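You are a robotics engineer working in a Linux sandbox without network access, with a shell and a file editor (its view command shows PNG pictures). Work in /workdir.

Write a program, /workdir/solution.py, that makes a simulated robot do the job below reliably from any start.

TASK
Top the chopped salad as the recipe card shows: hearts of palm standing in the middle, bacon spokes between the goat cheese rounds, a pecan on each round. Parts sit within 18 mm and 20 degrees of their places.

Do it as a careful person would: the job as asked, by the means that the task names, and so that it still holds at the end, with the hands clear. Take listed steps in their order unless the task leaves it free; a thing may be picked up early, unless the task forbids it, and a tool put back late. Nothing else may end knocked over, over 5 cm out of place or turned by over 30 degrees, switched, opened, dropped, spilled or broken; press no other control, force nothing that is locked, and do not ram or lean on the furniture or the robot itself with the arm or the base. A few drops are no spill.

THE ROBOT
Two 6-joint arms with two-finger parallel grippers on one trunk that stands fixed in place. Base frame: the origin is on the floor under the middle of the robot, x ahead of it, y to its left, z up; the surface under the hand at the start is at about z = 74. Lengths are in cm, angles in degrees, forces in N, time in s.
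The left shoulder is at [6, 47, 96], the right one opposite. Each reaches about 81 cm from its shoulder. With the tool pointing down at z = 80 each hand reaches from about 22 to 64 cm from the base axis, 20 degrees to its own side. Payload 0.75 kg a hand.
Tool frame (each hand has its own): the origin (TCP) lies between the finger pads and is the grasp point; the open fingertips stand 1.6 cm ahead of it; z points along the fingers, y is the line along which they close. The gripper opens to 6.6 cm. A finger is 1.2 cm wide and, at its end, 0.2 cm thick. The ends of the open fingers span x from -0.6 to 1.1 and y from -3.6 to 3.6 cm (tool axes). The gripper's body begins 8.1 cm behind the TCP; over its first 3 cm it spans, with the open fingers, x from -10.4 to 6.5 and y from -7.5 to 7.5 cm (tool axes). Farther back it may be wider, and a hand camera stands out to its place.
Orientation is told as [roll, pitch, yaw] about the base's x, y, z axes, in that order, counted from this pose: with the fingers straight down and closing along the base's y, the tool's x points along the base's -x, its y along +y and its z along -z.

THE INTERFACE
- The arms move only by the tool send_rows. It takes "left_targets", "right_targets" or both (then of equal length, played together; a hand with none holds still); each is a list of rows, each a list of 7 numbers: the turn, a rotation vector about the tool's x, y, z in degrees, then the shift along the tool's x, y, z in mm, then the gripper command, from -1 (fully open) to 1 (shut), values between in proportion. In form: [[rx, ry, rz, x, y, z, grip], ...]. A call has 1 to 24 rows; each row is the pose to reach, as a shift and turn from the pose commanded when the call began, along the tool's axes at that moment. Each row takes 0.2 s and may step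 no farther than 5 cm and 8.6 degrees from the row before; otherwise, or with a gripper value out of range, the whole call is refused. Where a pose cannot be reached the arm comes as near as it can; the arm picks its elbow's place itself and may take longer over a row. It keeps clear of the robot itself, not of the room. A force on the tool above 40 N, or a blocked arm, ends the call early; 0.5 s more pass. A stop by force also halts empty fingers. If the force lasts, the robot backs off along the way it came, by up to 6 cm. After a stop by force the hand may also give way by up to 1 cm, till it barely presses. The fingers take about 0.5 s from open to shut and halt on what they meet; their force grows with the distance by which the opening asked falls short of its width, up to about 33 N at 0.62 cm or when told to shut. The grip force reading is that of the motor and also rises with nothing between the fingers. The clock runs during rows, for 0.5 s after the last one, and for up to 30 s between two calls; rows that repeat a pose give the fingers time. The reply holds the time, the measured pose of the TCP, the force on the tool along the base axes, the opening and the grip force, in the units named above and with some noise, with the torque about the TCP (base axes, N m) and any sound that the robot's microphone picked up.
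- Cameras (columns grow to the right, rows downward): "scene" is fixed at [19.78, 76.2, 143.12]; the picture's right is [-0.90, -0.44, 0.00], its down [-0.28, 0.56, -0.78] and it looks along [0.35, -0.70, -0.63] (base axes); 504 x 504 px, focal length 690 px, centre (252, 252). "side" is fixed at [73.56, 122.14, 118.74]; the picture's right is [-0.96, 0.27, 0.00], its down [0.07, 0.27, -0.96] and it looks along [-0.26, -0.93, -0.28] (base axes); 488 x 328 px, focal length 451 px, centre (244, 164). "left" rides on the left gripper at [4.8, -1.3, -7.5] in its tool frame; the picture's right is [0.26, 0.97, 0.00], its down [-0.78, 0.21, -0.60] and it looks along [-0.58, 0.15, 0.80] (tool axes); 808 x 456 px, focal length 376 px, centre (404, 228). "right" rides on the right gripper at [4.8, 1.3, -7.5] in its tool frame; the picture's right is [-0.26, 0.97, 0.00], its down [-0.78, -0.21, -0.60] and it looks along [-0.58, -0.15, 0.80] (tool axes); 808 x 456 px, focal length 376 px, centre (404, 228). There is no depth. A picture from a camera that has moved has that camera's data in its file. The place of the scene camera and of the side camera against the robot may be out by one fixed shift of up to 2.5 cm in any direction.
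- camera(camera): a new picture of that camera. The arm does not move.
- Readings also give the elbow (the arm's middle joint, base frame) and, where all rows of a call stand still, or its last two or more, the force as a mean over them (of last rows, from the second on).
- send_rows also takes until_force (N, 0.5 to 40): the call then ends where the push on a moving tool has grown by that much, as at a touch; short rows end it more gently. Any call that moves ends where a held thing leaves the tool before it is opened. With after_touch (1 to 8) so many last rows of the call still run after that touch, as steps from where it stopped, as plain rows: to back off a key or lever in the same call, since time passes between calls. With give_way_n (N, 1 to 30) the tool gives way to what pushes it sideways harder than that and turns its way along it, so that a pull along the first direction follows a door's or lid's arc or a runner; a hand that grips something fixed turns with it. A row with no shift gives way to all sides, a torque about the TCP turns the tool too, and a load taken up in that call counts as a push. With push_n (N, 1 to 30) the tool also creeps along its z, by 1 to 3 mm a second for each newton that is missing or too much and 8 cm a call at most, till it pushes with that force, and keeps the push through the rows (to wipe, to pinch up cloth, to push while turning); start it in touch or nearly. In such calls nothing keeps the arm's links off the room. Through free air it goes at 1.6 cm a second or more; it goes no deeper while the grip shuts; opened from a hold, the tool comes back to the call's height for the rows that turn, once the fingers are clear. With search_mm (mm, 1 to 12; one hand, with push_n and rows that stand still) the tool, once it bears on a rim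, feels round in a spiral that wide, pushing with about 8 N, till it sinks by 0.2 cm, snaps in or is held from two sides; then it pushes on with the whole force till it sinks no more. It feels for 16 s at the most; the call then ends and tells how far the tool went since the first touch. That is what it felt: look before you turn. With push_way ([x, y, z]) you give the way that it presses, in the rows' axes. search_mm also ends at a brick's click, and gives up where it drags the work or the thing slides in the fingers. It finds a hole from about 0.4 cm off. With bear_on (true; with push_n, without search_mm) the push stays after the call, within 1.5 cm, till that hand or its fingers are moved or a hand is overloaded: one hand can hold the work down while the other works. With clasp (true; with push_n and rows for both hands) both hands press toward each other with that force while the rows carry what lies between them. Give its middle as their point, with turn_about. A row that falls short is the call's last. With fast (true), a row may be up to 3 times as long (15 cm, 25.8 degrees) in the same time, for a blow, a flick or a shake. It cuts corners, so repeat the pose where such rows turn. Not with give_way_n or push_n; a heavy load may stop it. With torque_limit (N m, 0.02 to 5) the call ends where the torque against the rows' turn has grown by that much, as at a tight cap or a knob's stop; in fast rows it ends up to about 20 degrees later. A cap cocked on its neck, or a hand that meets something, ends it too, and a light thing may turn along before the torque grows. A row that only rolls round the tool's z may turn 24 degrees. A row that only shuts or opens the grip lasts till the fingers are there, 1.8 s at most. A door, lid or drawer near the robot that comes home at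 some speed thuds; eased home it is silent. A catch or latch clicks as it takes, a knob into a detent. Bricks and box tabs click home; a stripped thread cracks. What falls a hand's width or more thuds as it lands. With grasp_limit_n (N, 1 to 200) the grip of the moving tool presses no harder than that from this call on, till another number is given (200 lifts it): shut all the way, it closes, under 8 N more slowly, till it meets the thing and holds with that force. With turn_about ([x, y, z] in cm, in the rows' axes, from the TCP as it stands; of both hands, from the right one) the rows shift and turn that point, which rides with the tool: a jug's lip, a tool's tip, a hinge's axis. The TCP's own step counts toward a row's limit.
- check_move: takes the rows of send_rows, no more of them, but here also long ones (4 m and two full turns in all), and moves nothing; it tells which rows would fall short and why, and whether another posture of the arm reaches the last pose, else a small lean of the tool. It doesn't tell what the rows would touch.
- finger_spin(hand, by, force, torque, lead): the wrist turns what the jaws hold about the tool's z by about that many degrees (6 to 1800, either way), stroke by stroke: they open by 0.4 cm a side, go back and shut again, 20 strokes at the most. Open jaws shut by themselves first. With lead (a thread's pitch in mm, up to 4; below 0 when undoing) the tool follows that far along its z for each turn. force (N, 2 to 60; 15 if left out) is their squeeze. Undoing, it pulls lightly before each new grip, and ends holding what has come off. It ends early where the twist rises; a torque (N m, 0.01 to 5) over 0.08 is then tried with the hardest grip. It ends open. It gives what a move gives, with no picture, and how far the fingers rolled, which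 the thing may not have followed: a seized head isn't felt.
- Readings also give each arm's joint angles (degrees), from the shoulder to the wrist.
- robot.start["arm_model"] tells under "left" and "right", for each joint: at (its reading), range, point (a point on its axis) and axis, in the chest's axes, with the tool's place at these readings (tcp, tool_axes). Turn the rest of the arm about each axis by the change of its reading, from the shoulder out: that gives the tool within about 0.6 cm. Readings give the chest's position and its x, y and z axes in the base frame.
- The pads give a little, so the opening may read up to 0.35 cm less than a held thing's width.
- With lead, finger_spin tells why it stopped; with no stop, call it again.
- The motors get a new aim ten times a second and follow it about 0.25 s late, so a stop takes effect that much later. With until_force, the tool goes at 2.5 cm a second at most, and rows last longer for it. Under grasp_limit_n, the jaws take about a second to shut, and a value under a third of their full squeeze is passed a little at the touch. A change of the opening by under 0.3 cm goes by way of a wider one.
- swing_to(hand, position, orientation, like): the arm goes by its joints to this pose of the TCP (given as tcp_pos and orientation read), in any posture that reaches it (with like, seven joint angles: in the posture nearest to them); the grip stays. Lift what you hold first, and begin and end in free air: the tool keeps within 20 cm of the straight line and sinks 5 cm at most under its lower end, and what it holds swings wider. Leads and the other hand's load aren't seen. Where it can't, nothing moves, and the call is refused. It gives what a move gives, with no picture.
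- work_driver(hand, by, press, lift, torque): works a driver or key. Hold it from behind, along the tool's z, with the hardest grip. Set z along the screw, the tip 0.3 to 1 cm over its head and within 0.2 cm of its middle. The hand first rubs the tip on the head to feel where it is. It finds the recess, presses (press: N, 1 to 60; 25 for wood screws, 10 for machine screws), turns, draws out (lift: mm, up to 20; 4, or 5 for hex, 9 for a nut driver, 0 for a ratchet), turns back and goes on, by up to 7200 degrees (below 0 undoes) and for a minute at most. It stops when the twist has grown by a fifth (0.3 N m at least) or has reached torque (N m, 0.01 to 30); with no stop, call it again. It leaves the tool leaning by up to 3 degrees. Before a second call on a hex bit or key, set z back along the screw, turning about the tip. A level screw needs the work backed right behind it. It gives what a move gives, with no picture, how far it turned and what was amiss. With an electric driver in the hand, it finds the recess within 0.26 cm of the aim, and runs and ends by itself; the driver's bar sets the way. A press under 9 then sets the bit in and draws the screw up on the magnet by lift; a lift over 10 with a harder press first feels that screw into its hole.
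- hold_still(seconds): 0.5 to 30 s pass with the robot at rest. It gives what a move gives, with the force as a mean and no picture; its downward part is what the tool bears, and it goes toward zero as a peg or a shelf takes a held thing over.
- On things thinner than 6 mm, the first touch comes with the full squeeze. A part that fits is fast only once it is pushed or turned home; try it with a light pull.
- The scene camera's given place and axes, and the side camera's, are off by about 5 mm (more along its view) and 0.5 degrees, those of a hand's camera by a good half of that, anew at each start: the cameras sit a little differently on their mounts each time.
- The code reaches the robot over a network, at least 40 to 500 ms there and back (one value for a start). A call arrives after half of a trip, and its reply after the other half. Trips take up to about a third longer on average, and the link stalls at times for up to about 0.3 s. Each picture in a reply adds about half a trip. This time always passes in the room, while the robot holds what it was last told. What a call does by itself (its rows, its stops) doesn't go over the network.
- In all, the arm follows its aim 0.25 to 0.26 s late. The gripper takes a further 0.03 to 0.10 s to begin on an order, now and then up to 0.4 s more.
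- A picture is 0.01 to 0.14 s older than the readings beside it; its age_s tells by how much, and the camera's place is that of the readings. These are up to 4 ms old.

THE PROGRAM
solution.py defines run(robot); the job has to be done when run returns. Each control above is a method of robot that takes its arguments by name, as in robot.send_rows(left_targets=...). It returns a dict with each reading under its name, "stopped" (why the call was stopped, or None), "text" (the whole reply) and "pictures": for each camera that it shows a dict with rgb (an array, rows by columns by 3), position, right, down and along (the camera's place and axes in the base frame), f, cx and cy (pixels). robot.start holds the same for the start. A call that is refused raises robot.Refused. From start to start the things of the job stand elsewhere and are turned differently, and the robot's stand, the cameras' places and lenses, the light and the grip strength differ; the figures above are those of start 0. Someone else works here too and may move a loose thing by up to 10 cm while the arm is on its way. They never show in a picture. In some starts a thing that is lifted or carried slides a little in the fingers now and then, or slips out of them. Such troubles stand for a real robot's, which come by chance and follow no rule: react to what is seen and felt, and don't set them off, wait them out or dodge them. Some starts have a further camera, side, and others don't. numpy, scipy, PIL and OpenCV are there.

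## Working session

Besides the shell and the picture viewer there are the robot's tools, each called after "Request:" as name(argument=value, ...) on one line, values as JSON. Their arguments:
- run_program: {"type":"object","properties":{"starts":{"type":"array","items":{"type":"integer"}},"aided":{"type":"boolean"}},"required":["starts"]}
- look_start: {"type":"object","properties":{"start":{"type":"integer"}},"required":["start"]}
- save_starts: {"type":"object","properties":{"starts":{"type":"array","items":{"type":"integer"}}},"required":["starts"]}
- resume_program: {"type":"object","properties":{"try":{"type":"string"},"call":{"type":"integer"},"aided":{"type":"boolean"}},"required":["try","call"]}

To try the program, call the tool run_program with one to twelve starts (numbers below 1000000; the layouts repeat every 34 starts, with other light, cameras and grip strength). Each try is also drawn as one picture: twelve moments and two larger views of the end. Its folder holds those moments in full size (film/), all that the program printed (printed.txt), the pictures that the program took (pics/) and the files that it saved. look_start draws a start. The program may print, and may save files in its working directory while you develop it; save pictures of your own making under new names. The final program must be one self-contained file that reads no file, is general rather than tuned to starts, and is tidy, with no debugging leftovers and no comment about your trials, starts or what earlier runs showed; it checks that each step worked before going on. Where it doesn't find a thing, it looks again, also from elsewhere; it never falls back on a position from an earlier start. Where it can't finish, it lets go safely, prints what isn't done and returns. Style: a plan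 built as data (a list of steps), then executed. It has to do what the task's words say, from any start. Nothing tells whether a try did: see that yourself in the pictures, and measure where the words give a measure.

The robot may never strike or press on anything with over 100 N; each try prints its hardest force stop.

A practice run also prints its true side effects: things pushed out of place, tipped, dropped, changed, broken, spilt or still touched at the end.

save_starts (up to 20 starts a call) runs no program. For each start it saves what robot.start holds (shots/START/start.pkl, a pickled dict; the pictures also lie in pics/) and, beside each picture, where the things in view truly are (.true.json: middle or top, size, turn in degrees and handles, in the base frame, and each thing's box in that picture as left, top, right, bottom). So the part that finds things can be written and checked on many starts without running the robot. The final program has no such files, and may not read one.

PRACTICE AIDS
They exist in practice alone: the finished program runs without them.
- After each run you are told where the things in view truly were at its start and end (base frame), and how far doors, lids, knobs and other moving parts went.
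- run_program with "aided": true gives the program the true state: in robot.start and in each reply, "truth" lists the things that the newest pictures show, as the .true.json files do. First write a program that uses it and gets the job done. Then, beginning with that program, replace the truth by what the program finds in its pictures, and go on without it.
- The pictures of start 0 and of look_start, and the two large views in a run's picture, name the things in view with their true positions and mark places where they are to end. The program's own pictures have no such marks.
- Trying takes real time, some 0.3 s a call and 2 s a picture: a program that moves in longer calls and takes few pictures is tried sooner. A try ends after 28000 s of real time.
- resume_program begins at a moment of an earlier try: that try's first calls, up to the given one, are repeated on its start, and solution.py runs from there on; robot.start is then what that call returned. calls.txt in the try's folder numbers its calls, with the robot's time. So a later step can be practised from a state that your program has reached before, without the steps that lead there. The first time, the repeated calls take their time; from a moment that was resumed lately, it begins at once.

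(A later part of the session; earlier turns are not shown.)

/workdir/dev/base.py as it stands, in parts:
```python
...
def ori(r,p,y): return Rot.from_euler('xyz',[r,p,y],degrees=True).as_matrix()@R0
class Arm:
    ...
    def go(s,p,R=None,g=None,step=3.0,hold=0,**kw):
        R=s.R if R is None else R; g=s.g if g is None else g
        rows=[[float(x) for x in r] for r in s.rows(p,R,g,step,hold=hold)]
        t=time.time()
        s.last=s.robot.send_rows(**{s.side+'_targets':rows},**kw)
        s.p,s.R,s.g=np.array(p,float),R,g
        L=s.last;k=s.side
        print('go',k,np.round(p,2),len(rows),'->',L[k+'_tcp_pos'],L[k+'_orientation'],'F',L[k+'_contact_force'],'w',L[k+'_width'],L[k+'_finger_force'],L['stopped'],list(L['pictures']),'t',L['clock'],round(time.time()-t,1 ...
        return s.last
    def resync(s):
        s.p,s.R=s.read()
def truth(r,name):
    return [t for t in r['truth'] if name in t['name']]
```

Request:
run_program(starts=[25], aided=true)

```text
start 25: the program ran to its end; ended at 78 s after 47 calls; force stops 0; side effects: none; picture: runs/006_start25/film.png
truly, at the start (base frame, cm): salad plate middle [41.8, 5.1, 75.4], turned -7.0 degrees; heart of palm piece middle [34.7, 26.9, 75.3], turned 99.0 degrees; heart of palm piece middle [62.5, 21.5, 75.3], turned 125.0 degrees; heart of palm piece middle [61.4, 13.7, 75.3], turned 95.0 degrees; bacon strip middle [67.3, -23.5, 74.5], turned -122.0 degrees; bacon strip middle [34.7, -22.2, 74.5], turned -87.0 degrees; bacon strip middle [57.4, -36.5, 75.2], turned 61.0 degrees; goat cheese round middle [59.4, 43.1, 75.8], turned 134.0 degrees; goat cheese round middle [58.4, 36.9, 75.8], turned -6.0 degrees; goat cheese round middle [58.3, 29.7, 75.8], turned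 2.0 degrees; candied pecan middle [46.3, -16.3, 75.5], turned 7.0 degrees; candied pecan middle [47.2, -24.5, 75.5], turned -118.0 degrees; candied pecan middle [47.4, -32.4, 75.5], turned -41.0 degrees; white prep board middle [51.0, -23.5, 74.5], turned -90.0 degrees
truly, at the end (base frame, cm): salad plate middle [41.8, 5.1, 75.4], turned -7.0 degrees; heart of palm piece middle [34.7, 26.9, 75.3], turned 99.0 degrees; heart of palm piece middle [62.5, 21.5, 75.3], turned 125.0 degrees; heart of palm piece middle [61.4, 13.7, 75.3], turned 95.0 degrees; bacon strip middle [67.3, -23.5, 74.5], turned -122.0 degrees; bacon strip middle [34.7, -22.2, 74.5], turned -87.0 degrees; bacon strip middle [57.4, -36.5, 75.2], turned 61.0 degrees; goat cheese round middle [59.4, 43.1, 75.8], turned 134.0 degrees; goat cheese round middle [58.4, 36.9, 75.8], turned -6.0 degrees; goat cheese round middle [58.3, 29.7, 75.8], turned 2.0 degrees; candied pecan middle [47.2, -24.5, 75.5], turned -118.0 degrees; candied pecan middle [47.4, -32.4, 75.5], turned -41.0 degrees; maple prep board middle [54.4, 37.0, 74.5], turned -91.0 degrees; white prep board middle [51.0, -23.5, 74.5], turned -90.0 degrees
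0.5, -37.3] F [0.2, 0.7, 3.6] w 0.01 19.9 stopped in row 10 (left hand): the force on the tool changed by as much as was asked; the commanded pose now lies on the row's line, as far along as the tool got [] t 54.0 1.9
go left [33.9  10.89 78.29] 2 -> [33.83, 10.97, 78.32] [0.1, 0.8, -37.2] F [1.0, -0.2, -0.7] w 0.01 19.5 None [] t 55.3 1.3
[41.8, 5.1, 75.4] 0
go left [33.9  10.89 81.  ] 1 -> [33.53, 11.35, 80.04] [0.4, 2.1, -37.1] F [0.5, 0.2, -3.1] w 0.01 20.1 None [] t 56.3 0.8
go left [33.  11.7 81. ] 2 -> [32.9, 12.01, 80.5] [0.3, 1.9, -37.3] F [3.7, -4.6, -2.7] w 0.01 19.3 None [] t 57.6 0.8
r 11
go left [33.  11.7 73. ] 20 -> [33.0, 11.68, 77.25] [-0.2, 0.3, -37.2] F [0.2, -0.6, -0.8] w 0.01 20.2 stopped in row 13 (left hand): the force on the tool changed by as much as was asked; the commanded pose now lies on the row's line, as far along as the tool got [] t 61.0 2.2
go left [33.   11.68 77.25] 2 -> [32.97, 11.72, 77.27] [-0.1, 0.5, -37.2] F [2.6, -2.1, 0.0] w 0.01 19.8 None [] t 62.3 1.4
[41.8, 5.1, 75.4] 0
go left [33.   11.68 81.  ] 2 -> [32.55, 12.26, 80.07] [0.3, 2.1, -37.2] F [-0.4, 0.4, -3.5] w 0.01 20.0 None [] t 63.5 1.0
go left [32.2 12.3 81. ] 2 -> [31.94, 12.6, 80.41] [0.2, 1.8, -37.1] F [4.0, -5.2, -2.0] w 0.01 20.3 None [] t 64.8 0.8
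r 12
go left [32.2 12.3 73. ] 20 -> [32.27, 12.13, 77.57] [-0.3, 0.1, -37.1] F [0.0, 0.5, 0.9] w 0.01 19.3 stopped in row 12 (left hand): the force on the tool changed by as much as was asked; the commanded pose now lies on the row's line, as far along as the tool got [] t 68.0 1.9
go left [32.27 12.13 77.57] 2 -> [32.26, 12.15, 77.58] [-0.3, 0.2, -37.1] F [-1.8, 1.5, 0.3] w 0.01 20.0 None [] t 69.2 1.5
[41.8, 5.1, 75.4] 0
go left [32.27 12.13 81.  ] 2 -> [31.95, 12.55, 80.0] [0.0, 1.5, -37.1] F [0.6, -1.3, -3.7] w 0.01 19.9 None [] t 70.5 1.6
go left [31.4 12.9 81. ] 2 -> [31.4, 13.08, 80.41] [0.0, 1.2, -37.2] F [3.9, -4.5, -2.6] w 0.01 20.4 None [] t 71.7 1.0
r 13
go left [31.4 12.9 73. ] 20 -> [31.66, 12.75, 77.73] [-0.5, -0.2, -37.1] F [-1.0, 1.1, 2.3] w 0.01 19.9 stopped in row 12 (left hand): the force on the tool changed by as much as was asked; the commanded pose now lies on the row's line, as far along as the tool got [] t 75.0 3.4
go left [31.66 12.75 77.73] 2 -> [31.66, 12.75, 77.74] [-0.6, -0.2, -37.1] F [-1.6, 0.6, 0.0] w 0.01 20.6 None [] t 76.2 2.0
[41.8, 5.1, 75.4] 0
go left [31.66 12.75 85.  ] 3 -> [31.31, 13.2, 84.12] [-0.3, 1.0, -37.2] F [0.7, -1.0, -3.7] w 0.01 19.7 None [] t 77.6 1.6
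```

```bash
cd /workdir; grep -E "^(go|r |---)" runs/006_start25/printed.txt | sed 's/: the force on the tool changed.*got//; s/go left//; s/w 0.01//' | head -48
```

```text
go right [ 30 -35 100] 6 -> [29.97, -34.93, 100.25] [-0.3, 0.8, 0.2] F [2.7, 2.0, 0.2] w 6.61 0.1 None [] t 2.0 1.3
 [27.4 15.9 82. ] 10 -> [27.24, 16.01, 82.66] [-0.1, 0.3, -37.1] F [-0.2, 0.7, 2.5]  19.5 None [] t 4.9 1.7
--- stiffness on table
 [27.4 15.9 77. ] 3 -> [27.3, 15.89, 77.62] [-0.1, 0.3, -37.2] F [0.1, 0.1, 2.2]  20.1 None [] t 6.3 0.9
 [27.4 15.9 76.5] 2 -> [27.31, 15.9, 77.13] [-0.1, 0.3, -37.2] F [0.3, -0.3, 1.3]  20.2 None [] t 7.5 1.3
 [27.4 15.9 76. ] 2 -> [27.3, 15.91, 76.64] [-0.1, 0.3, -37.2] F [0.3, -0.2, 1.7]  19.9 None [] t 8.7 0.8
 [27.4 15.9 75.5] 2 -> [27.32, 15.9, 76.16] [-0.1, 0.4, -37.2] F [-0.4, -1.3, 1.7]  20.5 None [] t 9.9 0.8
 [27.4 15.9 75. ] 2 -> [27.29, 15.9, 75.63] [-0.1, 0.3, -37.2] F [1.7, 0.4, 4.2]  20.4 None [] t 11.2 0.8
 [27.4 15.9 74.5] 2 -> [27.31, 15.9, 75.62] [-0.1, 0.3, -37.2] F [-2.6, 5.8, 19.0]  20.0 None [] t 12.4 0.8
 [27.4 15.9 74. ] 2 -> [27.32, 15.9, 75.62] [-0.1, 0.2, -37.2] F [-6.8, 10.9, 34.6]  19.7 None [] t 13.7 1.3
 [27.4 15.9 75. ] 2 -> [27.3, 15.91, 75.62] [-0.1, 0.3, -37.2] F [-2.7, 2.5, 12.0]  19.8 None [] t 15.0 0.9
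 [27.4 15.9 75.5] 2 -> [27.26, 15.98, 75.62] [-0.1, 0.5, -37.2] F [-0.3, -1.0, -1.5]  20.2 None [] t 16.2 1.3
 [27.4 15.9 76. ] 2 -> [27.09, 16.2, 75.64] [0.2, 1.3, -37.2] F [2.0, -2.0, -4.3]  19.4 None [] t 17.4 0.9
 [27.4 15.9 76.5] 2 -> [27.11, 16.22, 76.08] [0.2, 1.3, -37.2] F [1.9, -3.3, -3.5]  20.2 None [] t 18.7 0.8
 [27.4 15.9 77. ] 2 -> [27.07, 16.27, 76.54] [0.2, 1.5, -37.2] F [1.6, -1.7, -4.0]  19.6 None [] t 19.9 1.2
 [27.4 15.9 81. ] 2 -> [26.95, 16.37, 80.42] [0.3, 1.8, -37.2] F [-0.4, 0.0, -3.1]  19.7 None [] t 21.1 0.8
 [27.4 15.9 81. ] 2 -> [26.96, 16.36, 80.46] [0.3, 1.8, -37.2] F [0.1, 0.6, -3.3]  20.0 None [] t 22.4 0.8
r 18
 [27.4 15.9 73. ] 20 -> [27.25, 15.89, 75.64] [-0.2, 0.3, -37.2] F [1.8, -1.5, 5.2]  20.7 stopped in row 17 (left hand) [] t 26.6 2.4
 [27.25 15.89 75.64] 2 -> [27.25, 15.89, 75.64] [-0.2, 0.3, -37.2] F [1.4, -2.1, 0.6]  20.8 None [] t 27.8 1.2
 [27.25 15.89 81.  ] 2 -> [26.89, 16.52, 80.24] [0.2, 1.7, -37.2] F [-0.2, -0.9, -2.4]  19.9 None [] t 29.1 0.8
 [41.8  5.1 81. ] 8 -> [41.34, 5.42, 80.77] [0.0, 0.7, -37.2] F [-5.9, 5.3, 1.1]  20.3 None [] t 31.5 1.4
r 0
 [41.8  5.1 73. ] 20 -> [41.4, 5.33, 78.41] [0.0, 1.1, -37.2] F [-3.7, 5.1, -0.2]  19.8 stopped in row 9 (left hand) [] t 34.1 1.7
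 [41.4   5.33 78.41] 2 -> [41.41, 5.32, 78.43] [0.0, 1.1, -37.2] F [-4.2, 4.5, -0.6]  20.2 None [] t 35.3 1.2
 [41.4   5.33 81.  ] 1 -> [41.22, 5.63, 79.59] [0.3, 2.4, -37.2] F [0.6, -0.7, -3.2]  19.6 None [] t 36.3 0.7
 [38.6  7.5 81. ] 3 -> [38.65, 7.67, 80.2] [0.3, 2.1, -37.3] F [5.3, -7.0, -1.1]  19.8 None [] t 37.8 0.9
r 4
 [38.6  7.5 73. ] 20 -> [38.98, 7.25, 78.39] [0.0, 0.3, -37.3] F [-0.3, -0.2, 1.9]  20.2 stopped in row 11 (left hand) [] t 40.8 1.8
 [38.98  7.25 78.39] 2 -> [38.84, 7.44, 78.41] [0.0, 1.0, -37.3] F [-1.2, 1.8, -0.5]  20.2 None [] t 42.0 1.3
 [38.98  7.25 81.  ] 1 -> [38.55, 7.82, 79.85] [0.3, 2.4, -37.3] F [0.9, -1.5, -3.3]  20.0 None [] t 43.1 0.7
 [35.4  9.9 81. ] 3 -> [35.37, 10.34, 80.41] [0.3, 2.0, -37.4] F [3.8, -5.3, -1.8]  19.3 None [] t 44.6 0.9
r 8
 [35.4  9.9 73. ] 20 -> [35.42, 10.25, 78.41] [0.0, 1.0, -37.3] F [-1.8, 1.8, -0.5]  20.2 stopped in row 11 (left hand) [] t 47.5 1.7
 [35.42 10.25 78.41] 2 -> [35.42, 10.25, 78.41] [0.0, 1.0, -37.3] F [-0.2, 0.3, -0.2]  20.0 None [] t 48.8 1.3
 [35.42 10.25 81.  ] 1 -> [35.1, 10.64, 79.9] [0.3, 2.2, -37.3] F [0.9, 0.3, -2.7]  20.1 None [] t 49.8 0.7
 [33.8 11.1 81. ] 2 -> [33.67, 11.24, 80.27] [0.3, 2.0, -37.5] F [3.0, -5.4, -2.1]  19.9 None [] t 51.1 0.8
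r 10
 [33.8 11.1 73. ] 20 -> [33.9, 10.89, 78.29] [-0.2, 0.5, -37.3] F [0.2, 0.7, 3.6]  19.9 stopped in row 10 (left hand) [] t 54.0 1.9
 [33.9  10.89 78.29] 2 -> [33.83, 10.97, 78.32] [0.1, 0.8, -37.2] F [1.0, -0.2, -0.7]  19.5 None [] t 55.3 1.3
 [33.9  10.89 81.  ] 1 -> [33.53, 11.35, 80.04] [0.4, 2.1, -37.1] F [0.5, 0.2, -3.1]  20.1 None [] t 56.3 0.8
 [33.  11.7 81. ] 2 -> [32.9, 12.01, 80.5] [0.3, 1.9, -37.3] F [3.7, -4.6, -2.7]  19.3 None [] t 57.6 0.8
r 11
 [33.  11.7 73. ] 20 -> [33.0, 11.68, 77.25] [-0.2, 0.3, -37.2] F [0.2, -0.6, -0.8]  20.2 stopped in row 13 (left hand) [] t 61.0 2.2
 [33.   11.68 77.25] 2 -> [32.97, 11.72, 77.27] [-0.1, 0.5, -37.2] F [2.6, -2.1, 0.0]  19.8 None [] t 62.3 1.4
 [33.   11.68 81.  ] 2 -> [32.55, 12.26, 80.07] [0.3, 2.1, -37.2] F [-0.4, 0.4, -3.5]  20.0 None [] t 63.5 1.0
 [32.2 12.3 81. ] 2 -> [31.94, 12.6, 80.41] [0.2, 1.8, -37.1] F [4.0, -5.2, -2.0]  20.3 None [] t 64.8 0.8
r 12
```

```bash
cd /workdir; sed -i "s/L\['stopped'\],list(L\['pictures'\]),'t',L\['clock'\],round(time.time()-t,1))/(L['stopped'] or '')[:22],'t',L['clock'])/" dev/base.py; cat dev/base.py > solution.py; cat >> solution.py <<'E'
def run(robot):
    L=Arm(robot,'left'); R=Arm(robot,'right')
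    L.R=ori(0,0,0); R.R=ori(0,0,0)
    R.go([30,-35,100],ori(0,0,0))
    L.go([35,30,100],ori(0,-70,0))
    for g in (-1,-.6,-.2,.2,.6,.95):
        L.go(L.p,g=g,hold=3); robot.camera(camera='left')
    O=ori(0,0,0)
    for r,press in ((11.8,.15),(11.8,.3),(7,.3)):
        o=robot.camera(camera='scene')
        c=np.array(truth(o,'plate')[0]['centre'])
        L.go([c[0]-r,c[1],82],O,g=1,hold=1)
        o=L.go([c[0]-r,c[1],73],step=.4,until_force=5)
        L.resync(); L.R=O
        o=L.go(L.p+[0,0,-press],hold=1); t=truth(o,'plate')[0]; print(t['centre'],t['tilt'],t['yaw'])
        for k in range(2):
            o=L.go(L.p+[-2,0,0],step=.4); t=truth(o,'plate')[0]; print(t['centre'],t['tilt'],t['yaw'])
        L.go([*L.p[:2],82])
    L.go([*L.p[:2],90])
    robot.camera(camera='scene')
E
```

```text
(no output)
```

Request:
run_program(starts=[24], aided=true)

```text
start 24: the program ran to its end; ended at 47 s after 37 calls; force stops 0; side effects: none; picture: runs/007_start24/film.png
truly, at the start (base frame, cm): salad plate middle [51.8, 4.1, 75.4], turned -90.0 degrees; heart of palm piece middle [63.9, 21.2, 75.3], turned -93.0 degrees; heart of palm piece middle [37.9, 46.2, 75.3], turned -156.0 degrees; heart of palm piece middle [28.7, 22.8, 75.3], turned -84.0 degrees; bacon strip middle [35.4, -30.4, 74.5], turned 145.0 degrees; bacon strip middle [57.3, -39.6, 74.5], turned 11.0 degrees; bacon strip middle [70.1, -25.1, 74.5], turned -91.0 degrees; goat cheese round middle [55.0, 40.7, 75.8], turned 7.0 degrees; goat cheese round middle [55.0, 33.5, 75.8], turned -5.0 degrees; goat cheese round middle [54.0, 23.1, 75.8], turned 115.0 degrees; candied pecan middle [48.0, -13.5, 75.5], turned -98.0 degrees; candied pecan middle [48.3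, -23.4, 75.5], turned -109.0 degrees; candied pecan middle [48.6, -31.2, 75.5], turned -29.0 degrees; white prep board middle [51.5, -23.4, 74.5], turned -89.0 degrees; maple prep board middle [51.0, 33.5, 74.5], turned -90.0 degrees
truly, at the end (base frame, cm): salad plate middle [50.0, 3.6, 75.4], turned -99.0 degrees; heart of palm piece middle [63.9, 21.2, 75.3], turned -93.0 degrees; heart of palm piece middle [37.9, 46.2, 75.3], turned -156.0 degrees; heart of palm piece middle [28.7, 22.8, 75.3], turned -84.0 degrees; bacon strip middle [35.4, -30.4, 74.5], turned 145.0 degrees; bacon strip middle [57.3, -39.6, 74.5], turned 11.0 degrees; bacon strip middle [70.1, -25.1, 74.5], turned -91.0 degrees; goat cheese round middle [55.0, 40.7, 75.8], turned 7.0 degrees; goat cheese round middle [55.0, 33.5, 75.8], turned -5.0 degrees; goat cheese round middle [54.0, 23.1, 75.8], turned 115.0 degrees; candied pecan middle [48.0, -13.5, 75.5], turned -98.0 degrees; candied pecan middle [48.3, -23.4, 75.5], turned -109.0 degrees; candied pecan middle [48.6, -31.2, 75.5], turned -29.0 degrees; white prep board middle [51.5, -23.4, 74.5], turned -89.0 degrees; maple prep board middle [51.0, 33.5, 74.5], turned -90.0 degrees
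 1.1] w 1.29 0.2  t 12.6
go left [ 35.  30. 100.] 4 -> [34.96, 30.01, 100.43] [0.1, -69.6, -0.3] F [0.4, 0.4, 0.4] w 0.2 0.1  t 14.3
go left [40.   4.1 82. ] 12 -> [39.58, 4.45, 81.92] [0.6, 0.4, 0.0] F [-4.9, 5.1, 0.1] w 0.0 25.5  t 17.4
go left [40.   4.1 73. ] 23 -> [39.91, 4.05, 77.71] [0.1, -0.1, -0.1] F [-0.7, 0.7, 0.3] w 0.0 25.4 stopped in row 14 (lef t 20.8
go left [39.91  4.05 77.56] 2 -> [39.88, 4.08, 77.73] [0.2, 0.1, 0.0] F [-1.8, 3.2, 0.6] w 0.0 25.8  t 21.8
[51.8, 4.1, 75.4] 0 -90.0
go left [37.91  4.05 77.56] 5 -> [39.42, 4.63, 77.82] [-0.2, -0.6, 1.2] F [9.0, -7.5, 1.0] w 0.0 25.9  t 23.4
[51.6, 4.0, 75.4] 0 -92.0
go left [35.91  4.05 77.56] 5 -> [37.47, 4.85, 77.77] [0.1, -0.5, 1.2] F [3.8, -3.8, -2.5] w 0.0 25.9  t 24.9
[51.2, 3.9, 75.4] 0 -94.0
go left [35.91  4.05 82.  ] 2 -> [35.57, 4.39, 80.8] [1.4, 0.9, -0.4] F [-0.9, 0.0, -2.9] w 0.0 25.8  t 25.9
go left [39.4  3.9 82. ] 3 -> [39.37, 3.92, 82.3] [0.0, 0.0, 0.1] F [-5.6, 6.9, 0.3] w 0.0 25.8  t 27.3
go left [39.4  3.9 73. ] 23 -> [39.58, 3.68, 77.6] [-0.3, -0.5, 0.0] F [-0.8, 1.0, -1.5] w 0.0 25.8 stopped in row 16 (lef t 31.0
go left [39.58  3.68 77.3 ] 2 -> [39.58, 3.68, 77.6] [-0.3, -0.5, 0.0] F [-1.7, 1.8, -0.2] w 0.0 25.8  t 32.0
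[51.2, 3.9, 75.4] 0 -94.0
go left [37.58  3.68 77.3 ] 5 -> [39.24, 4.11, 77.65] [-0.9, -1.3, 1.3] F [10.2, -7.3, 3.2] w 0.0 25.9  t 33.5
[51.0, 3.8, 75.4] 0 -95.0
go left [35.58  3.68 77.3 ] 5 -> [38.2, 4.7, 77.81] [-0.9, -1.7, 2.1] F [11.8, -6.6, 4.3] w 0.0 26.2  t 35.1
[50.4, 3.6, 75.4] 0 -98.0
go left [35.58  3.68 82.  ] 2 -> [35.28, 3.94, 80.96] [0.6, 0.1, -0.2] F [0.6, -1.3, -3.7] w 0.0 26.2  t 36.0
go left [43.2  3.6 82. ] 4 -> [43.09, 3.73, 82.41] [-0.5, -0.5, 0.3] F [-5.8, 6.7, -0.1] w 0.0 26.0  t 37.5
go left [43.2  3.6 73. ] 23 -> [43.35, 3.4, 78.58] [-0.8, -0.7, 0.1] F [2.4, -3.4, 1.5] w 0.0 25.5 stopped in row 13 (lef t 40.7
go left [43.35  3.4  78.28] 2 -> [43.35, 3.41, 78.58] [-0.9, -0.8, 0.1] F [4.4, -5.4, 3.5] w 0.0 25.9  t 41.6
[50.2, 3.6, 75.4] 0 -98.0
go left [41.35  3.4  78.28] 5 -> [42.38, 4.07, 78.59] [-0.6, -0.9, 0.9] F [9.3, -7.3, 2.9] w 0.0 26.2  t 43.2
[50.1, 3.6, 75.4] 0 -99.0
go left [39.35  3.4  78.28] 5 -> [40.8, 4.41, 78.54] [-0.4, -1.0, 1.3] F [8.9, -5.6, 4.7] w 0.0 25.9  t 44.8
[50.0, 3.6, 75.4] 0 -99.0
go left [39.35  3.4  82.  ] 2 -> [38.73, 3.89, 80.72] [0.9, 0.5, -0.3] F [1.8, -0.6, -2.6] w 0.0 25.6  t 45.8
go left [39.35  3.4  90.  ] 3 -> [38.83, 3.92, 88.66] [1.0, 0.6, -0.2] F [0.7, -1.5, -2.2] w 0.0 26.1  t 46.9
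```

```bash
cd /workdir; tail -32 runs/007_start24/printed.txt;  python3 -c "
import cv2,numpy as np,glob
f=sorted(glob.glob('runs/007_start24/pics/*_left.png'))[1:]
a=[cv2.imread(i) for i in f]
a=[(255*(x/255.)**.6).astype(np.uint8) for x in a]
cv2.imwrite('dev/c1.png',np.vstack([np.hstack(a[:2]),np.hstack(a[2:4]),np.hstack(a[4:])]))"
```

```text
go left [ 35.  30. 100.] 4 -> [34.99, 29.97, 100.49] [0.3, -69.6, -0.5] F [0.0, 0.1, 0.9] w 4.01 0.0  t 9.3
go left [ 35.  30. 100.] 4 -> [34.99, 29.97, 100.49] [-0.1, -69.6, -0.1] F [0.1, -1.3, 0.4] w 2.59 0.0  t 11.0
go left [ 35.  30. 100.] 4 -> [34.99, 29.98, 100.47] [0.0, -69.6, -0.2] F [1.0, -0.5, 1.1] w 1.29 0.2  t 12.6
go left [ 35.  30. 100.] 4 -> [34.96, 30.01, 100.43] [0.1, -69.6, -0.3] F [0.4, 0.4, 0.4] w 0.2 0.1  t 14.3
go left [40.   4.1 82. ] 12 -> [39.58, 4.45, 81.92] [0.6, 0.4, 0.0] F [-4.9, 5.1, 0.1] w 0.0 25.5  t 17.4
go left [40.   4.1 73. ] 23 -> [39.91, 4.05, 77.71] [0.1, -0.1, -0.1] F [-0.7, 0.7, 0.3] w 0.0 25.4 stopped in row 14 (lef t 20.8
go left [39.91  4.05 77.56] 2 -> [39.88, 4.08, 77.73] [0.2, 0.1, 0.0] F [-1.8, 3.2, 0.6] w 0.0 25.8  t 21.8
[51.8, 4.1, 75.4] 0 -90.0
go left [37.91  4.05 77.56] 5 -> [39.42, 4.63, 77.82] [-0.2, -0.6, 1.2] F [9.0, -7.5, 1.0] w 0.0 25.9  t 23.4
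[51.6, 4.0, 75.4] 0 -92.0
go left [35.91  4.05 77.56] 5 -> [37.47, 4.85, 77.77] [0.1, -0.5, 1.2] F [3.8, -3.8, -2.5] w 0.0 25.9  t 24.9
[51.2, 3.9, 75.4] 0 -94.0
go left [35.91  4.05 82.  ] 2 -> [35.57, 4.39, 80.8] [1.4, 0.9, -0.4] F [-0.9, 0.0, -2.9] w 0.0 25.8  t 25.9
go left [39.4  3.9 82. ] 3 -> [39.37, 3.92, 82.3] [0.0, 0.0, 0.1] F [-5.6, 6.9, 0.3] w 0.0 25.8  t 27.3
go left [39.4  3.9 73. ] 23 -> [39.58, 3.68, 77.6] [-0.3, -0.5, 0.0] F [-0.8, 1.0, -1.5] w 0.0 25.8 stopped in row 16 (lef t 31.0
go left [39.58  3.68 77.3 ] 2 -> [39.58, 3.68, 77.6] [-0.3, -0.5, 0.0] F [-1.7, 1.8, -0.2] w 0.0 25.8  t 32.0
[51.2, 3.9, 75.4] 0 -94.0
go left [37.58  3.68 77.3 ] 5 -> [39.24, 4.11, 77.65] [-0.9, -1.3, 1.3] F [10.2, -7.3, 3.2] w 0.0 25.9  t 33.5
[51.0, 3.8, 75.4] 0 -95.0
go left [35.58  3.68 77.3 ] 5 -> [38.2, 4.7, 77.81] [-0.9, -1.7, 2.1] F [11.8, -6.6, 4.3] w 0.0 26.2  t 35.1
[50.4, 3.6, 75.4] 0 -98.0
go left [35.58  3.68 82.  ] 2 -> [35.28, 3.94, 80.96] [0.6, 0.1, -0.2] F [0.6, -1.3, -3.7] w 0.0 26.2  t 36.0
go left [43.2  3.6 82. ] 4 -> [43.09, 3.73, 82.41] [-0.5, -0.5, 0.3] F [-5.8, 6.7, -0.1] w 0.0 26.0  t 37.5
go left [43.2  3.6 73. ] 23 -> [43.35, 3.4, 78.58] [-0.8, -0.7, 0.1] F [2.4, -3.4, 1.5] w 0.0 25.5 stopped in row 13 (lef t 40.7
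go left [43.35  3.4  78.28] 2 -> [43.35, 3.41, 78.58] [-0.9, -0.8, 0.1] F [4.4, -5.4, 3.5] w 0.0 25.9  t 41.6
[50.2, 3.6, 75.4] 0 -98.0
go left [41.35  3.4  78.28] 5 -> [42.38, 4.07, 78.59] [-0.6, -0.9, 0.9] F [9.3, -7.3, 2.9] w 0.0 26.2  t 43.2
[50.1, 3.6, 75.4] 0 -99.0
go left [39.35  3.4  78.28] 5 -> [40.8, 4.41, 78.54] [-0.4, -1.0, 1.3] F [8.9, -5.6, 4.7] w 0.0 25.9  t 44.8
[50.0, 3.6, 75.4] 0 -99.0
go left [39.35  3.4  82.  ] 2 -> [38.73, 3.89, 80.72] [0.9, 0.5, -0.3] F [1.8, -0.6, -2.6] w 0.0 25.6  t 45.8
go left [39.35  3.4  90.  ] 3 -> [38.83, 3.92, 88.66] [1.0, 0.6, -0.2] F [0.7, -1.5, -2.2] w 0.0 26.1  t 46.9
```

View /workdir/dev/c1.png

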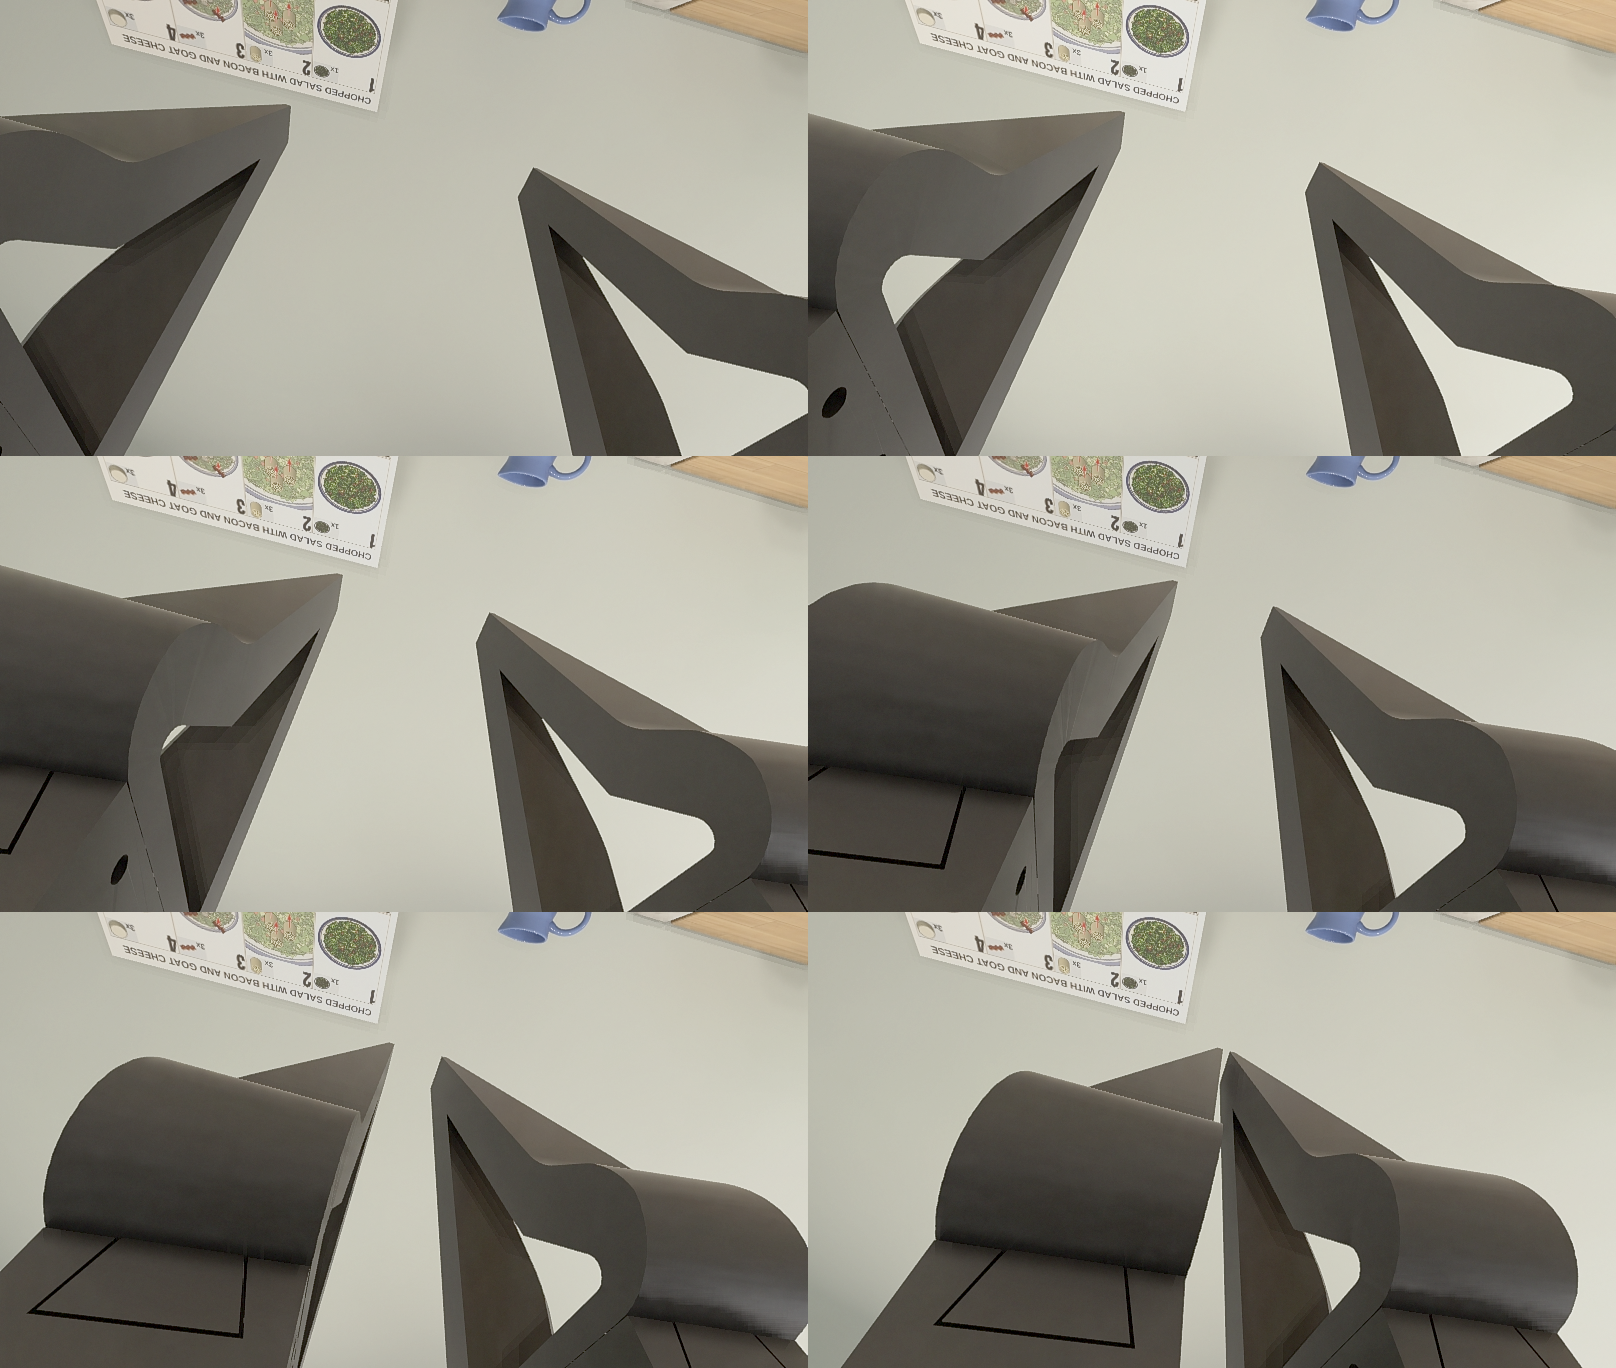

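```bash
cd /workdir; cat > dev/fing.py <<'E'
import numpy as np,json,glob
np.set_printoptions(precision=2,suppress=True)
C=np.array([4.8,-1.3,-7.5]); al=np.array([-.58,.15,.80]); al/=np.linalg.norm(al); r=np.array([.26,.97,0]); r-=al*(r@al); r/=np.linalg.norm(r); dn=np.cross(al,r)
f=json.load(open(sorted(glob.glob('runs/007_start24/pics/*_left.json'))[1]))['f']
def ray(u,v): return al+r*(u-404)/f+dn*(v-228)/f
W=[6.6,5.3,4.0,2.62,1.3,.2]; off=[(0,0),(808,0),(0,456),(808,456),(0,912),(808,912)]
def tri(px,sg):
    A=[];b=[]
    for k,p in px.items():
        d=ray(p[0]-off[k][0],p[1]-off[k][1]); d/=np.linalg.norm(d); M=np.eye(3)-np.outer(d,d)
        A.append(M); b.append(M@(C-[0,sg*W[k]/2,0]))
    x,res,_,_=np.linalg.lstsq(np.vstack(A),np.concatenate(b),rcond=None); return x,res
print('tip+x  +y',tri({0:(534,168),1:(1320,162),2:(490,613),3:(1274,606),4:(442,1056),5:(1230,1051)},1))
print('tip-x  +y',tri({0:(518,198),1:(1305,192),2:(476,644),3:(1261,637),4:(431,1088)},1))
print('tip+x  -y',tri({0:(290,105),1:(1125,112),2:(342,574),3:(1177,582),4:(394,1044),5:(1222,1049)},-1))
print('tip-x  -y',tri({0:(288,141),1:(1122,147),2:(338,608)},-1))
print('hole apex +y',tri({0:(549,225),1:(1332,219),2:(500,670),3:(1281,663),4:(447,1114)},1))
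print('hole apex -y',tri({0:(260,158),1:(1098,165),2:(319,628),3:(1158,636)},-1))
def onp(u,v,y):
    d=ray(u,v); return C+d*(y-C[1])/d[1]
print('inner face +y (w=4):')
for p in [(490,613),(476,644),(500,670),(550,668),(620,724),(660,729),(715,742),(755,780),(771,830),(755,875),(513,911)]: print(p,onp(p[0],p[1]-456,2.0))
print('outer apex of flank +y',tri({2:(712,731),3:(1478,722),4:(628,1168),5:(1403,1160)},1))
print('outer apex of flank -y',tri({2:(120,598),3:(993,611),4:(238,1078),5:(1087,1088)},-1))
print('roll corner -y',tri({4:(45,1227),5:(936,1241)},-1))
E
python3 dev/fing.py
```

```text
tip+x  +y (array([1.02, 0.05, 1.74]), array([0.]))
tip-x  +y (array([0.01, 0.05, 1.78]), array([0.]))
tip+x  -y (array([1.01, 0.04, 1.78]), array([0.]))
tip-x  -y (array([0.13, 0.1 , 1.64]), array([0.]))
hole apex +y (array([0.38, 0.24, 0.  ]), array([0.]))
hole apex -y (array([ 0.41, -0.13, -0.04]), array([0.]))
inner face +y (w=4):
(490, 613) [1.07 2.   1.59]
(476, 644) [0.07 2.   1.61]
(500, 670) [ 0.68  2.   -0.52]
(550, 668) [ 1.94  2.   -2.21]
(620, 724) [ 2.46  2.   -4.15]
(660, 729) [ 2.83  2.   -4.6 ]
(715, 742) [ 3.16  2.   -5.11]
(755, 780) [ 3.19  2.   -5.56]
(771, 830) [ 3.03  2.   -5.89]
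(755, 875) [ 2.71  2.   -6.08]
(513, 911) [-0.98  2.   -4.89]
outer apex of flank +y (array([ 2.27,  1.93, -3.55]), array([0.]))
outer apex of flank -y (array([ 2.08, -2.15, -3.2 ]), array([0.]))
roll corner -y (array([ 2.12, -2.59, -5.75]), array([0.]))
```

```bash
cd /workdir; cat > dev/top.py <<'E'
import sys,pickle,json,numpy as np,cv2
ims=[]
for s in [int(x) for x in sys.argv[1:]]:
    d=pickle.load(open(f'shots/{s}/start.pkl','rb')); p=d['pictures']['scene']
    k=3.3; xs=np.arange(105,10,-1/k); ys=np.arange(75,-75,-1/k); Y,X=np.meshgrid(ys,xs)
    P=np.stack([X,Y,X*0+74],-1)-p['position']
    u=P@p['right']/(P@p['along'])*p['f']+p['cx']; v=P@p['down']/(P@p['along'])*p['f']+p['cy']
    o=cv2.remap(p['rgb'][:,:,::-1],u.astype(np.float32),v.astype(np.float32),cv2.INTER_LINEAR)
    for x in (20,40,60,80,100): cv2.line(o,(0,int((105-x)*k)),(999,int((105-x)*k)),(255,255,0),1)
    for y in (-60,-30,0,30,60): cv2.line(o,(int((75-y)*k),0),(int((75-y)*k),999),(255,255,0),1)
    cv2.putText(o,str(s),(5,20),0,.7,(0,0,255),2); ims.append(o)
cv2.imwrite('dev/m1.png',np.vstack([np.hstack(ims[i:i+4]) for i in range(0,len(ims),4)]))
E
python3 dev/top.py 0 3 5 6 8 11 12 14 18 22 26 27 28 30 31 35
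```

```text
(no output)
```

View /workdir/dev/m1.png

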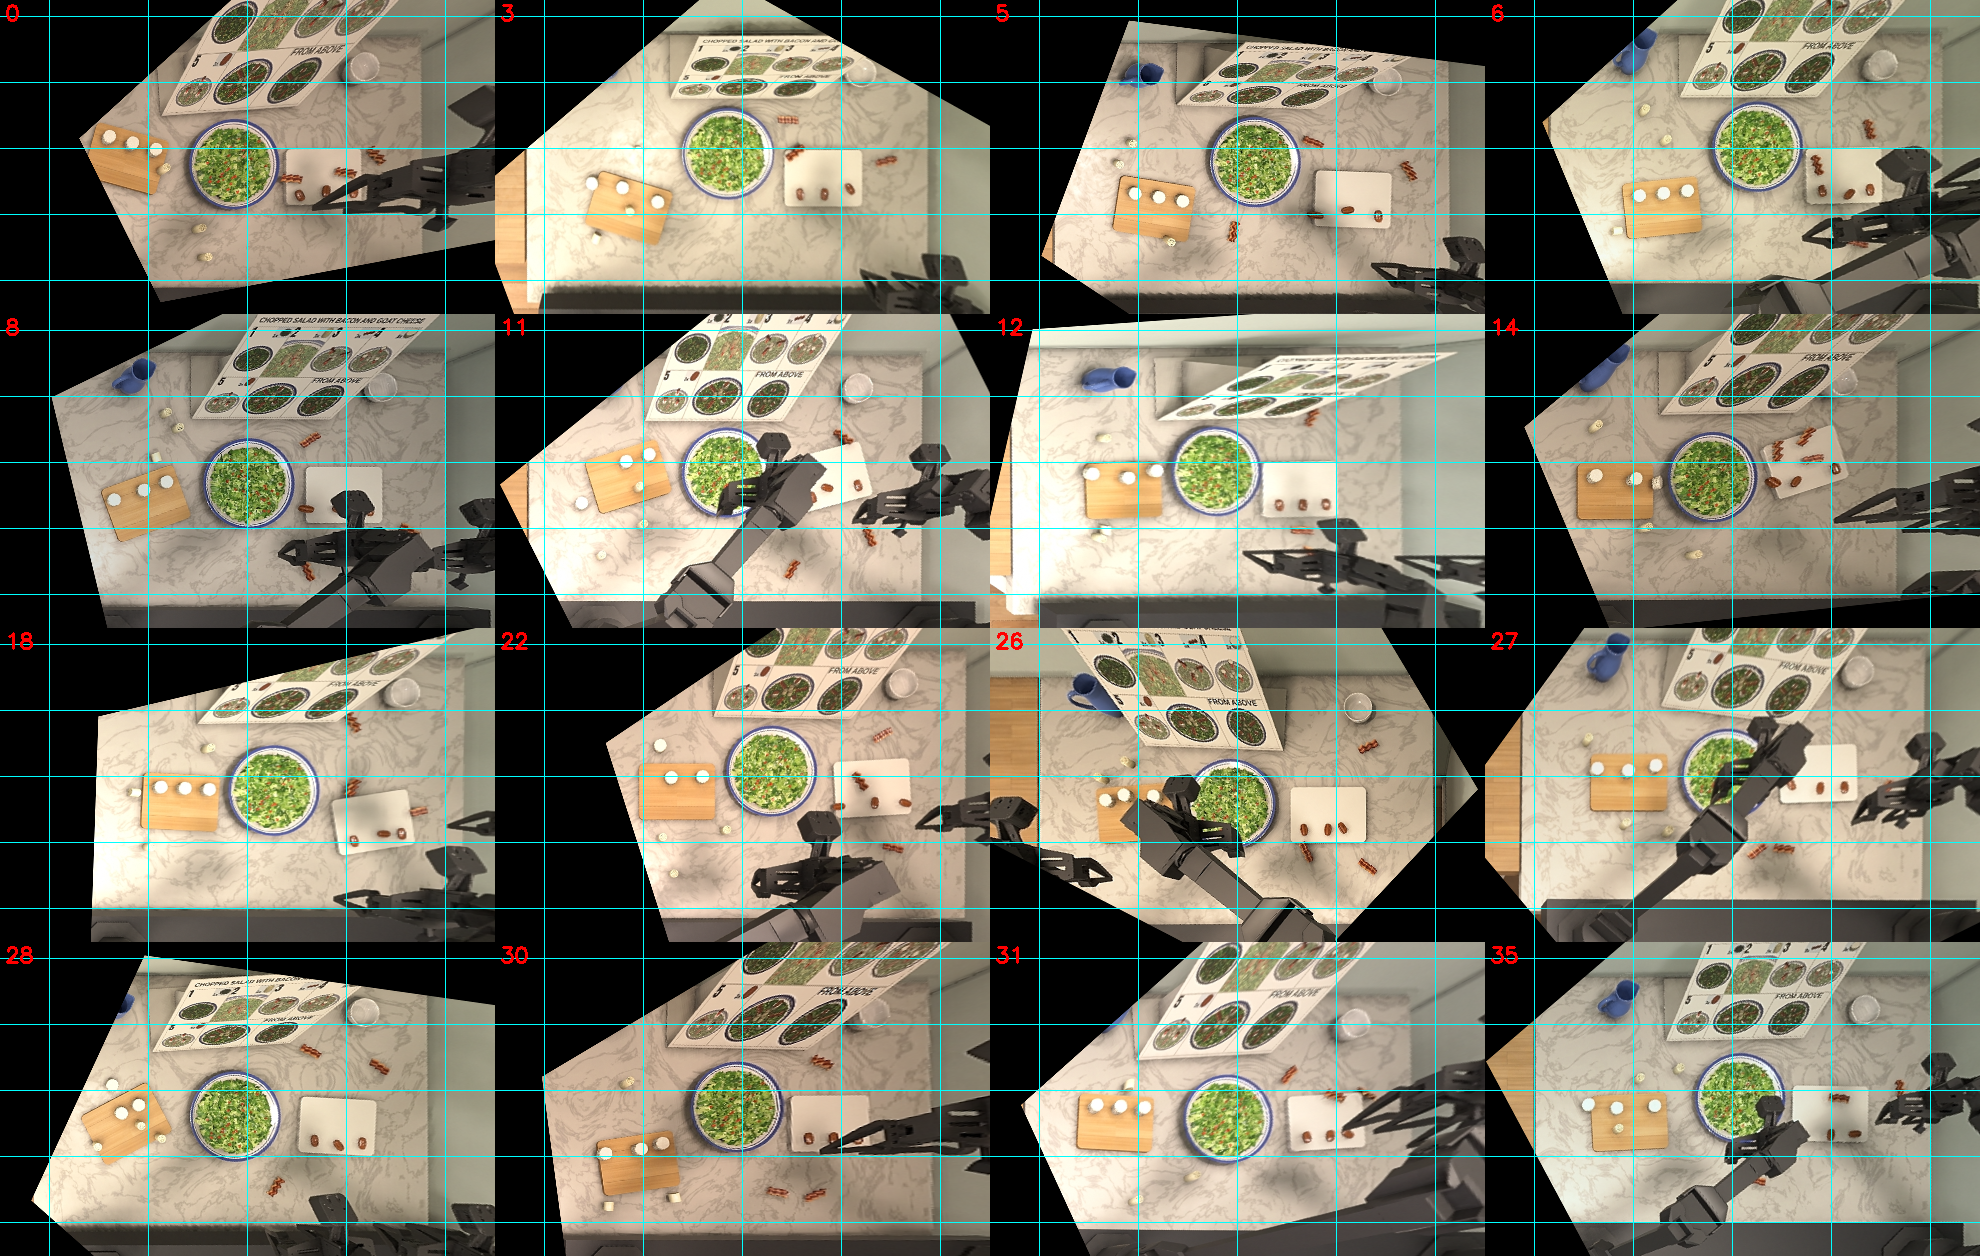

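```bash
cd /workdir; cat > dev/kin0.py <<'E'
import pickle
import numpy as np, cv2
from scipy.spatial.transform import Rotation as Rot
DOWN=np.diag([-1.,1,-1]); TIP=np.array([.4,0,1.6])
def tool_axes(lean,yaw):
    return Rot.from_rotvec([lean[1],-lean[0],0],degrees=True).as_matrix()@Rot.from_euler('z',yaw,degrees=True).as_matrix()@DOWN
def wrap(a): return (a+180)%360-180
class Arm:
    def __init__(s,robot,side):
        s.robot,s.side=robot,side; s.last=robot.start
        s.S=np.array([6,47 if side=='left' else -47,96.])
        p,R=s.read(); s.p,s.R=p,DOWN.copy(); s.g=-1
        s.q=np.r_[p+s.R@TIP,0,0,0]
    def read(s):
        return np.array(s.last[s.side+'_tcp_pos'],float),Rot.from_euler('xyz',s.last[s.side+'_orientation'],degrees=True).as_matrix()@DOWN
    def pose(s,q):
        q=np.array(q,float)
        for _ in range(90):
            R=tool_axes(q[3:5],q[5]); p=q[:3]-R@TIP; w=p-20*R[:,2]-s.S
            if np.linalg.norm(w)<59.8: break
            q[3:5]+=w[:2]/np.linalg.norm(w[:2])*.5
        return p,R
    def az(s,p): return np.degrees(np.arctan2(p[1]-s.S[1],p[0]-s.S[0]))
    def go(s,*qs,g=None,step=3.5,hold=0,**kw):
        g=s.g if g is None else g; P=[]
        for q in qs:
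            q=np.array(q,float); d=q-s.q
            n=int(max(1,np.ceil(np.linalg.norm(d[:3])/step),np.ceil((np.linalg.norm(d[3:5])+abs(d[5]))/7)))
            while True:
                Q=[s.pose(s.q+d*i/n) for i in range(n+1)]
                if all(np.linalg.norm(a[0]-b[0])<4.8 and Rot.from_matrix(a[1].T@b[1]).magnitude()<.145 for a,b in zip(Q,Q[1:])): break
                n+=1
            P+=Q[1:]; s.q=q
        P+=[P[-1]]*hold
        for i in range(0,len(P),20):
            rows=[[float(x) for x in (*Rot.from_matrix(s.R.T@R).as_rotvec(degrees=True),*(s.R.T@(p-s.p)*10),g)] for p,R in P[i:i+20]]
            s.last=s.robot.send_rows(**{s.side+'_targets':rows},**kw); s.p,s.R=P[i:i+20][-1]
            p,R=s.read()
            if s.last['stopped'] or np.linalg.norm(p-s.p)>2.5:
                print('STOP',s.side,s.last['stopped'],s.p.round(1),p, s.last['text'][:300] if not s.last['stopped'] else ''); s.p,s.R=p,R; s.q[:3]=p+R@TIP; break
        s.g=g; return s.last
E
cat dev/kin0.py > solution.py; cat >> solution.py <<'E'
def run(robot):
    rng=np.random.default_rng(int(abs(robot.start['left_tcp_pos'][0])*100))
    A={k:Arm(robot,k) for k in ('left','right')}; log=[]
    def park(k): a=A[k]; sg=1 if k=='left' else -1; a.go([*a.q[:2],95,*a.q[3:]],[28,38*sg,97,0,0,0],g=-1)
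    def snap(k):
        r=robot.camera(camera=k); a=A[k if k in A else 'left']
        log.append(dict(cam=k,pic=r['pictures'][k],truth=r['truth'],read={n:v for n,v in a.last.items() if n not in('truth','text','pictures')},q=a.q.copy()))
        return r
    park('left'); park('right')
    T={tuple(t['centre']):t for t in snap('scene')['truth']+robot.start['truth']}.values()
    plate=[t for t in T if 'plate' in t['name']][0]
    for k,a in A.items():
        items=[t for t in T if t['size'][0]<7 and (t['name'][0] in 'hg')==(k=='left')]
        for t in items+[plate]*4:
            c=np.array(t['centre']); az=a.az(c); u=np.array([np.cos(np.radians(az)),np.sin(np.radians(az))])
            if t is plate: c=c+[*rng.uniform(-5,4,2),2]
            lean=u*rng.uniform(0,30)*(np.linalg.norm(c[:2]-a.S[:2])>42)+rng.normal(0,3,2)
            yaw=az+rng.uniform(-150,150)*(1 if c[0]<60 else .3)
            if t is plate: lean=u*20
            a.go([*a.q[:2],90,*a.q[3:]],[*c[:2],90,*lean,yaw],hold=1,g=-1); snap(k)
            a.go([*(c[:2]-lean*.07+rng.normal(0,.5,2)),c[2]+4.5,*lean,yaw],hold=1,g=rng.choice([-1,-1,-.4])); snap(k)
        park(k)
    snap('scene')
    pickle.dump(log,open('log.pkl','wb'))
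E
```

```text
(no output)
```

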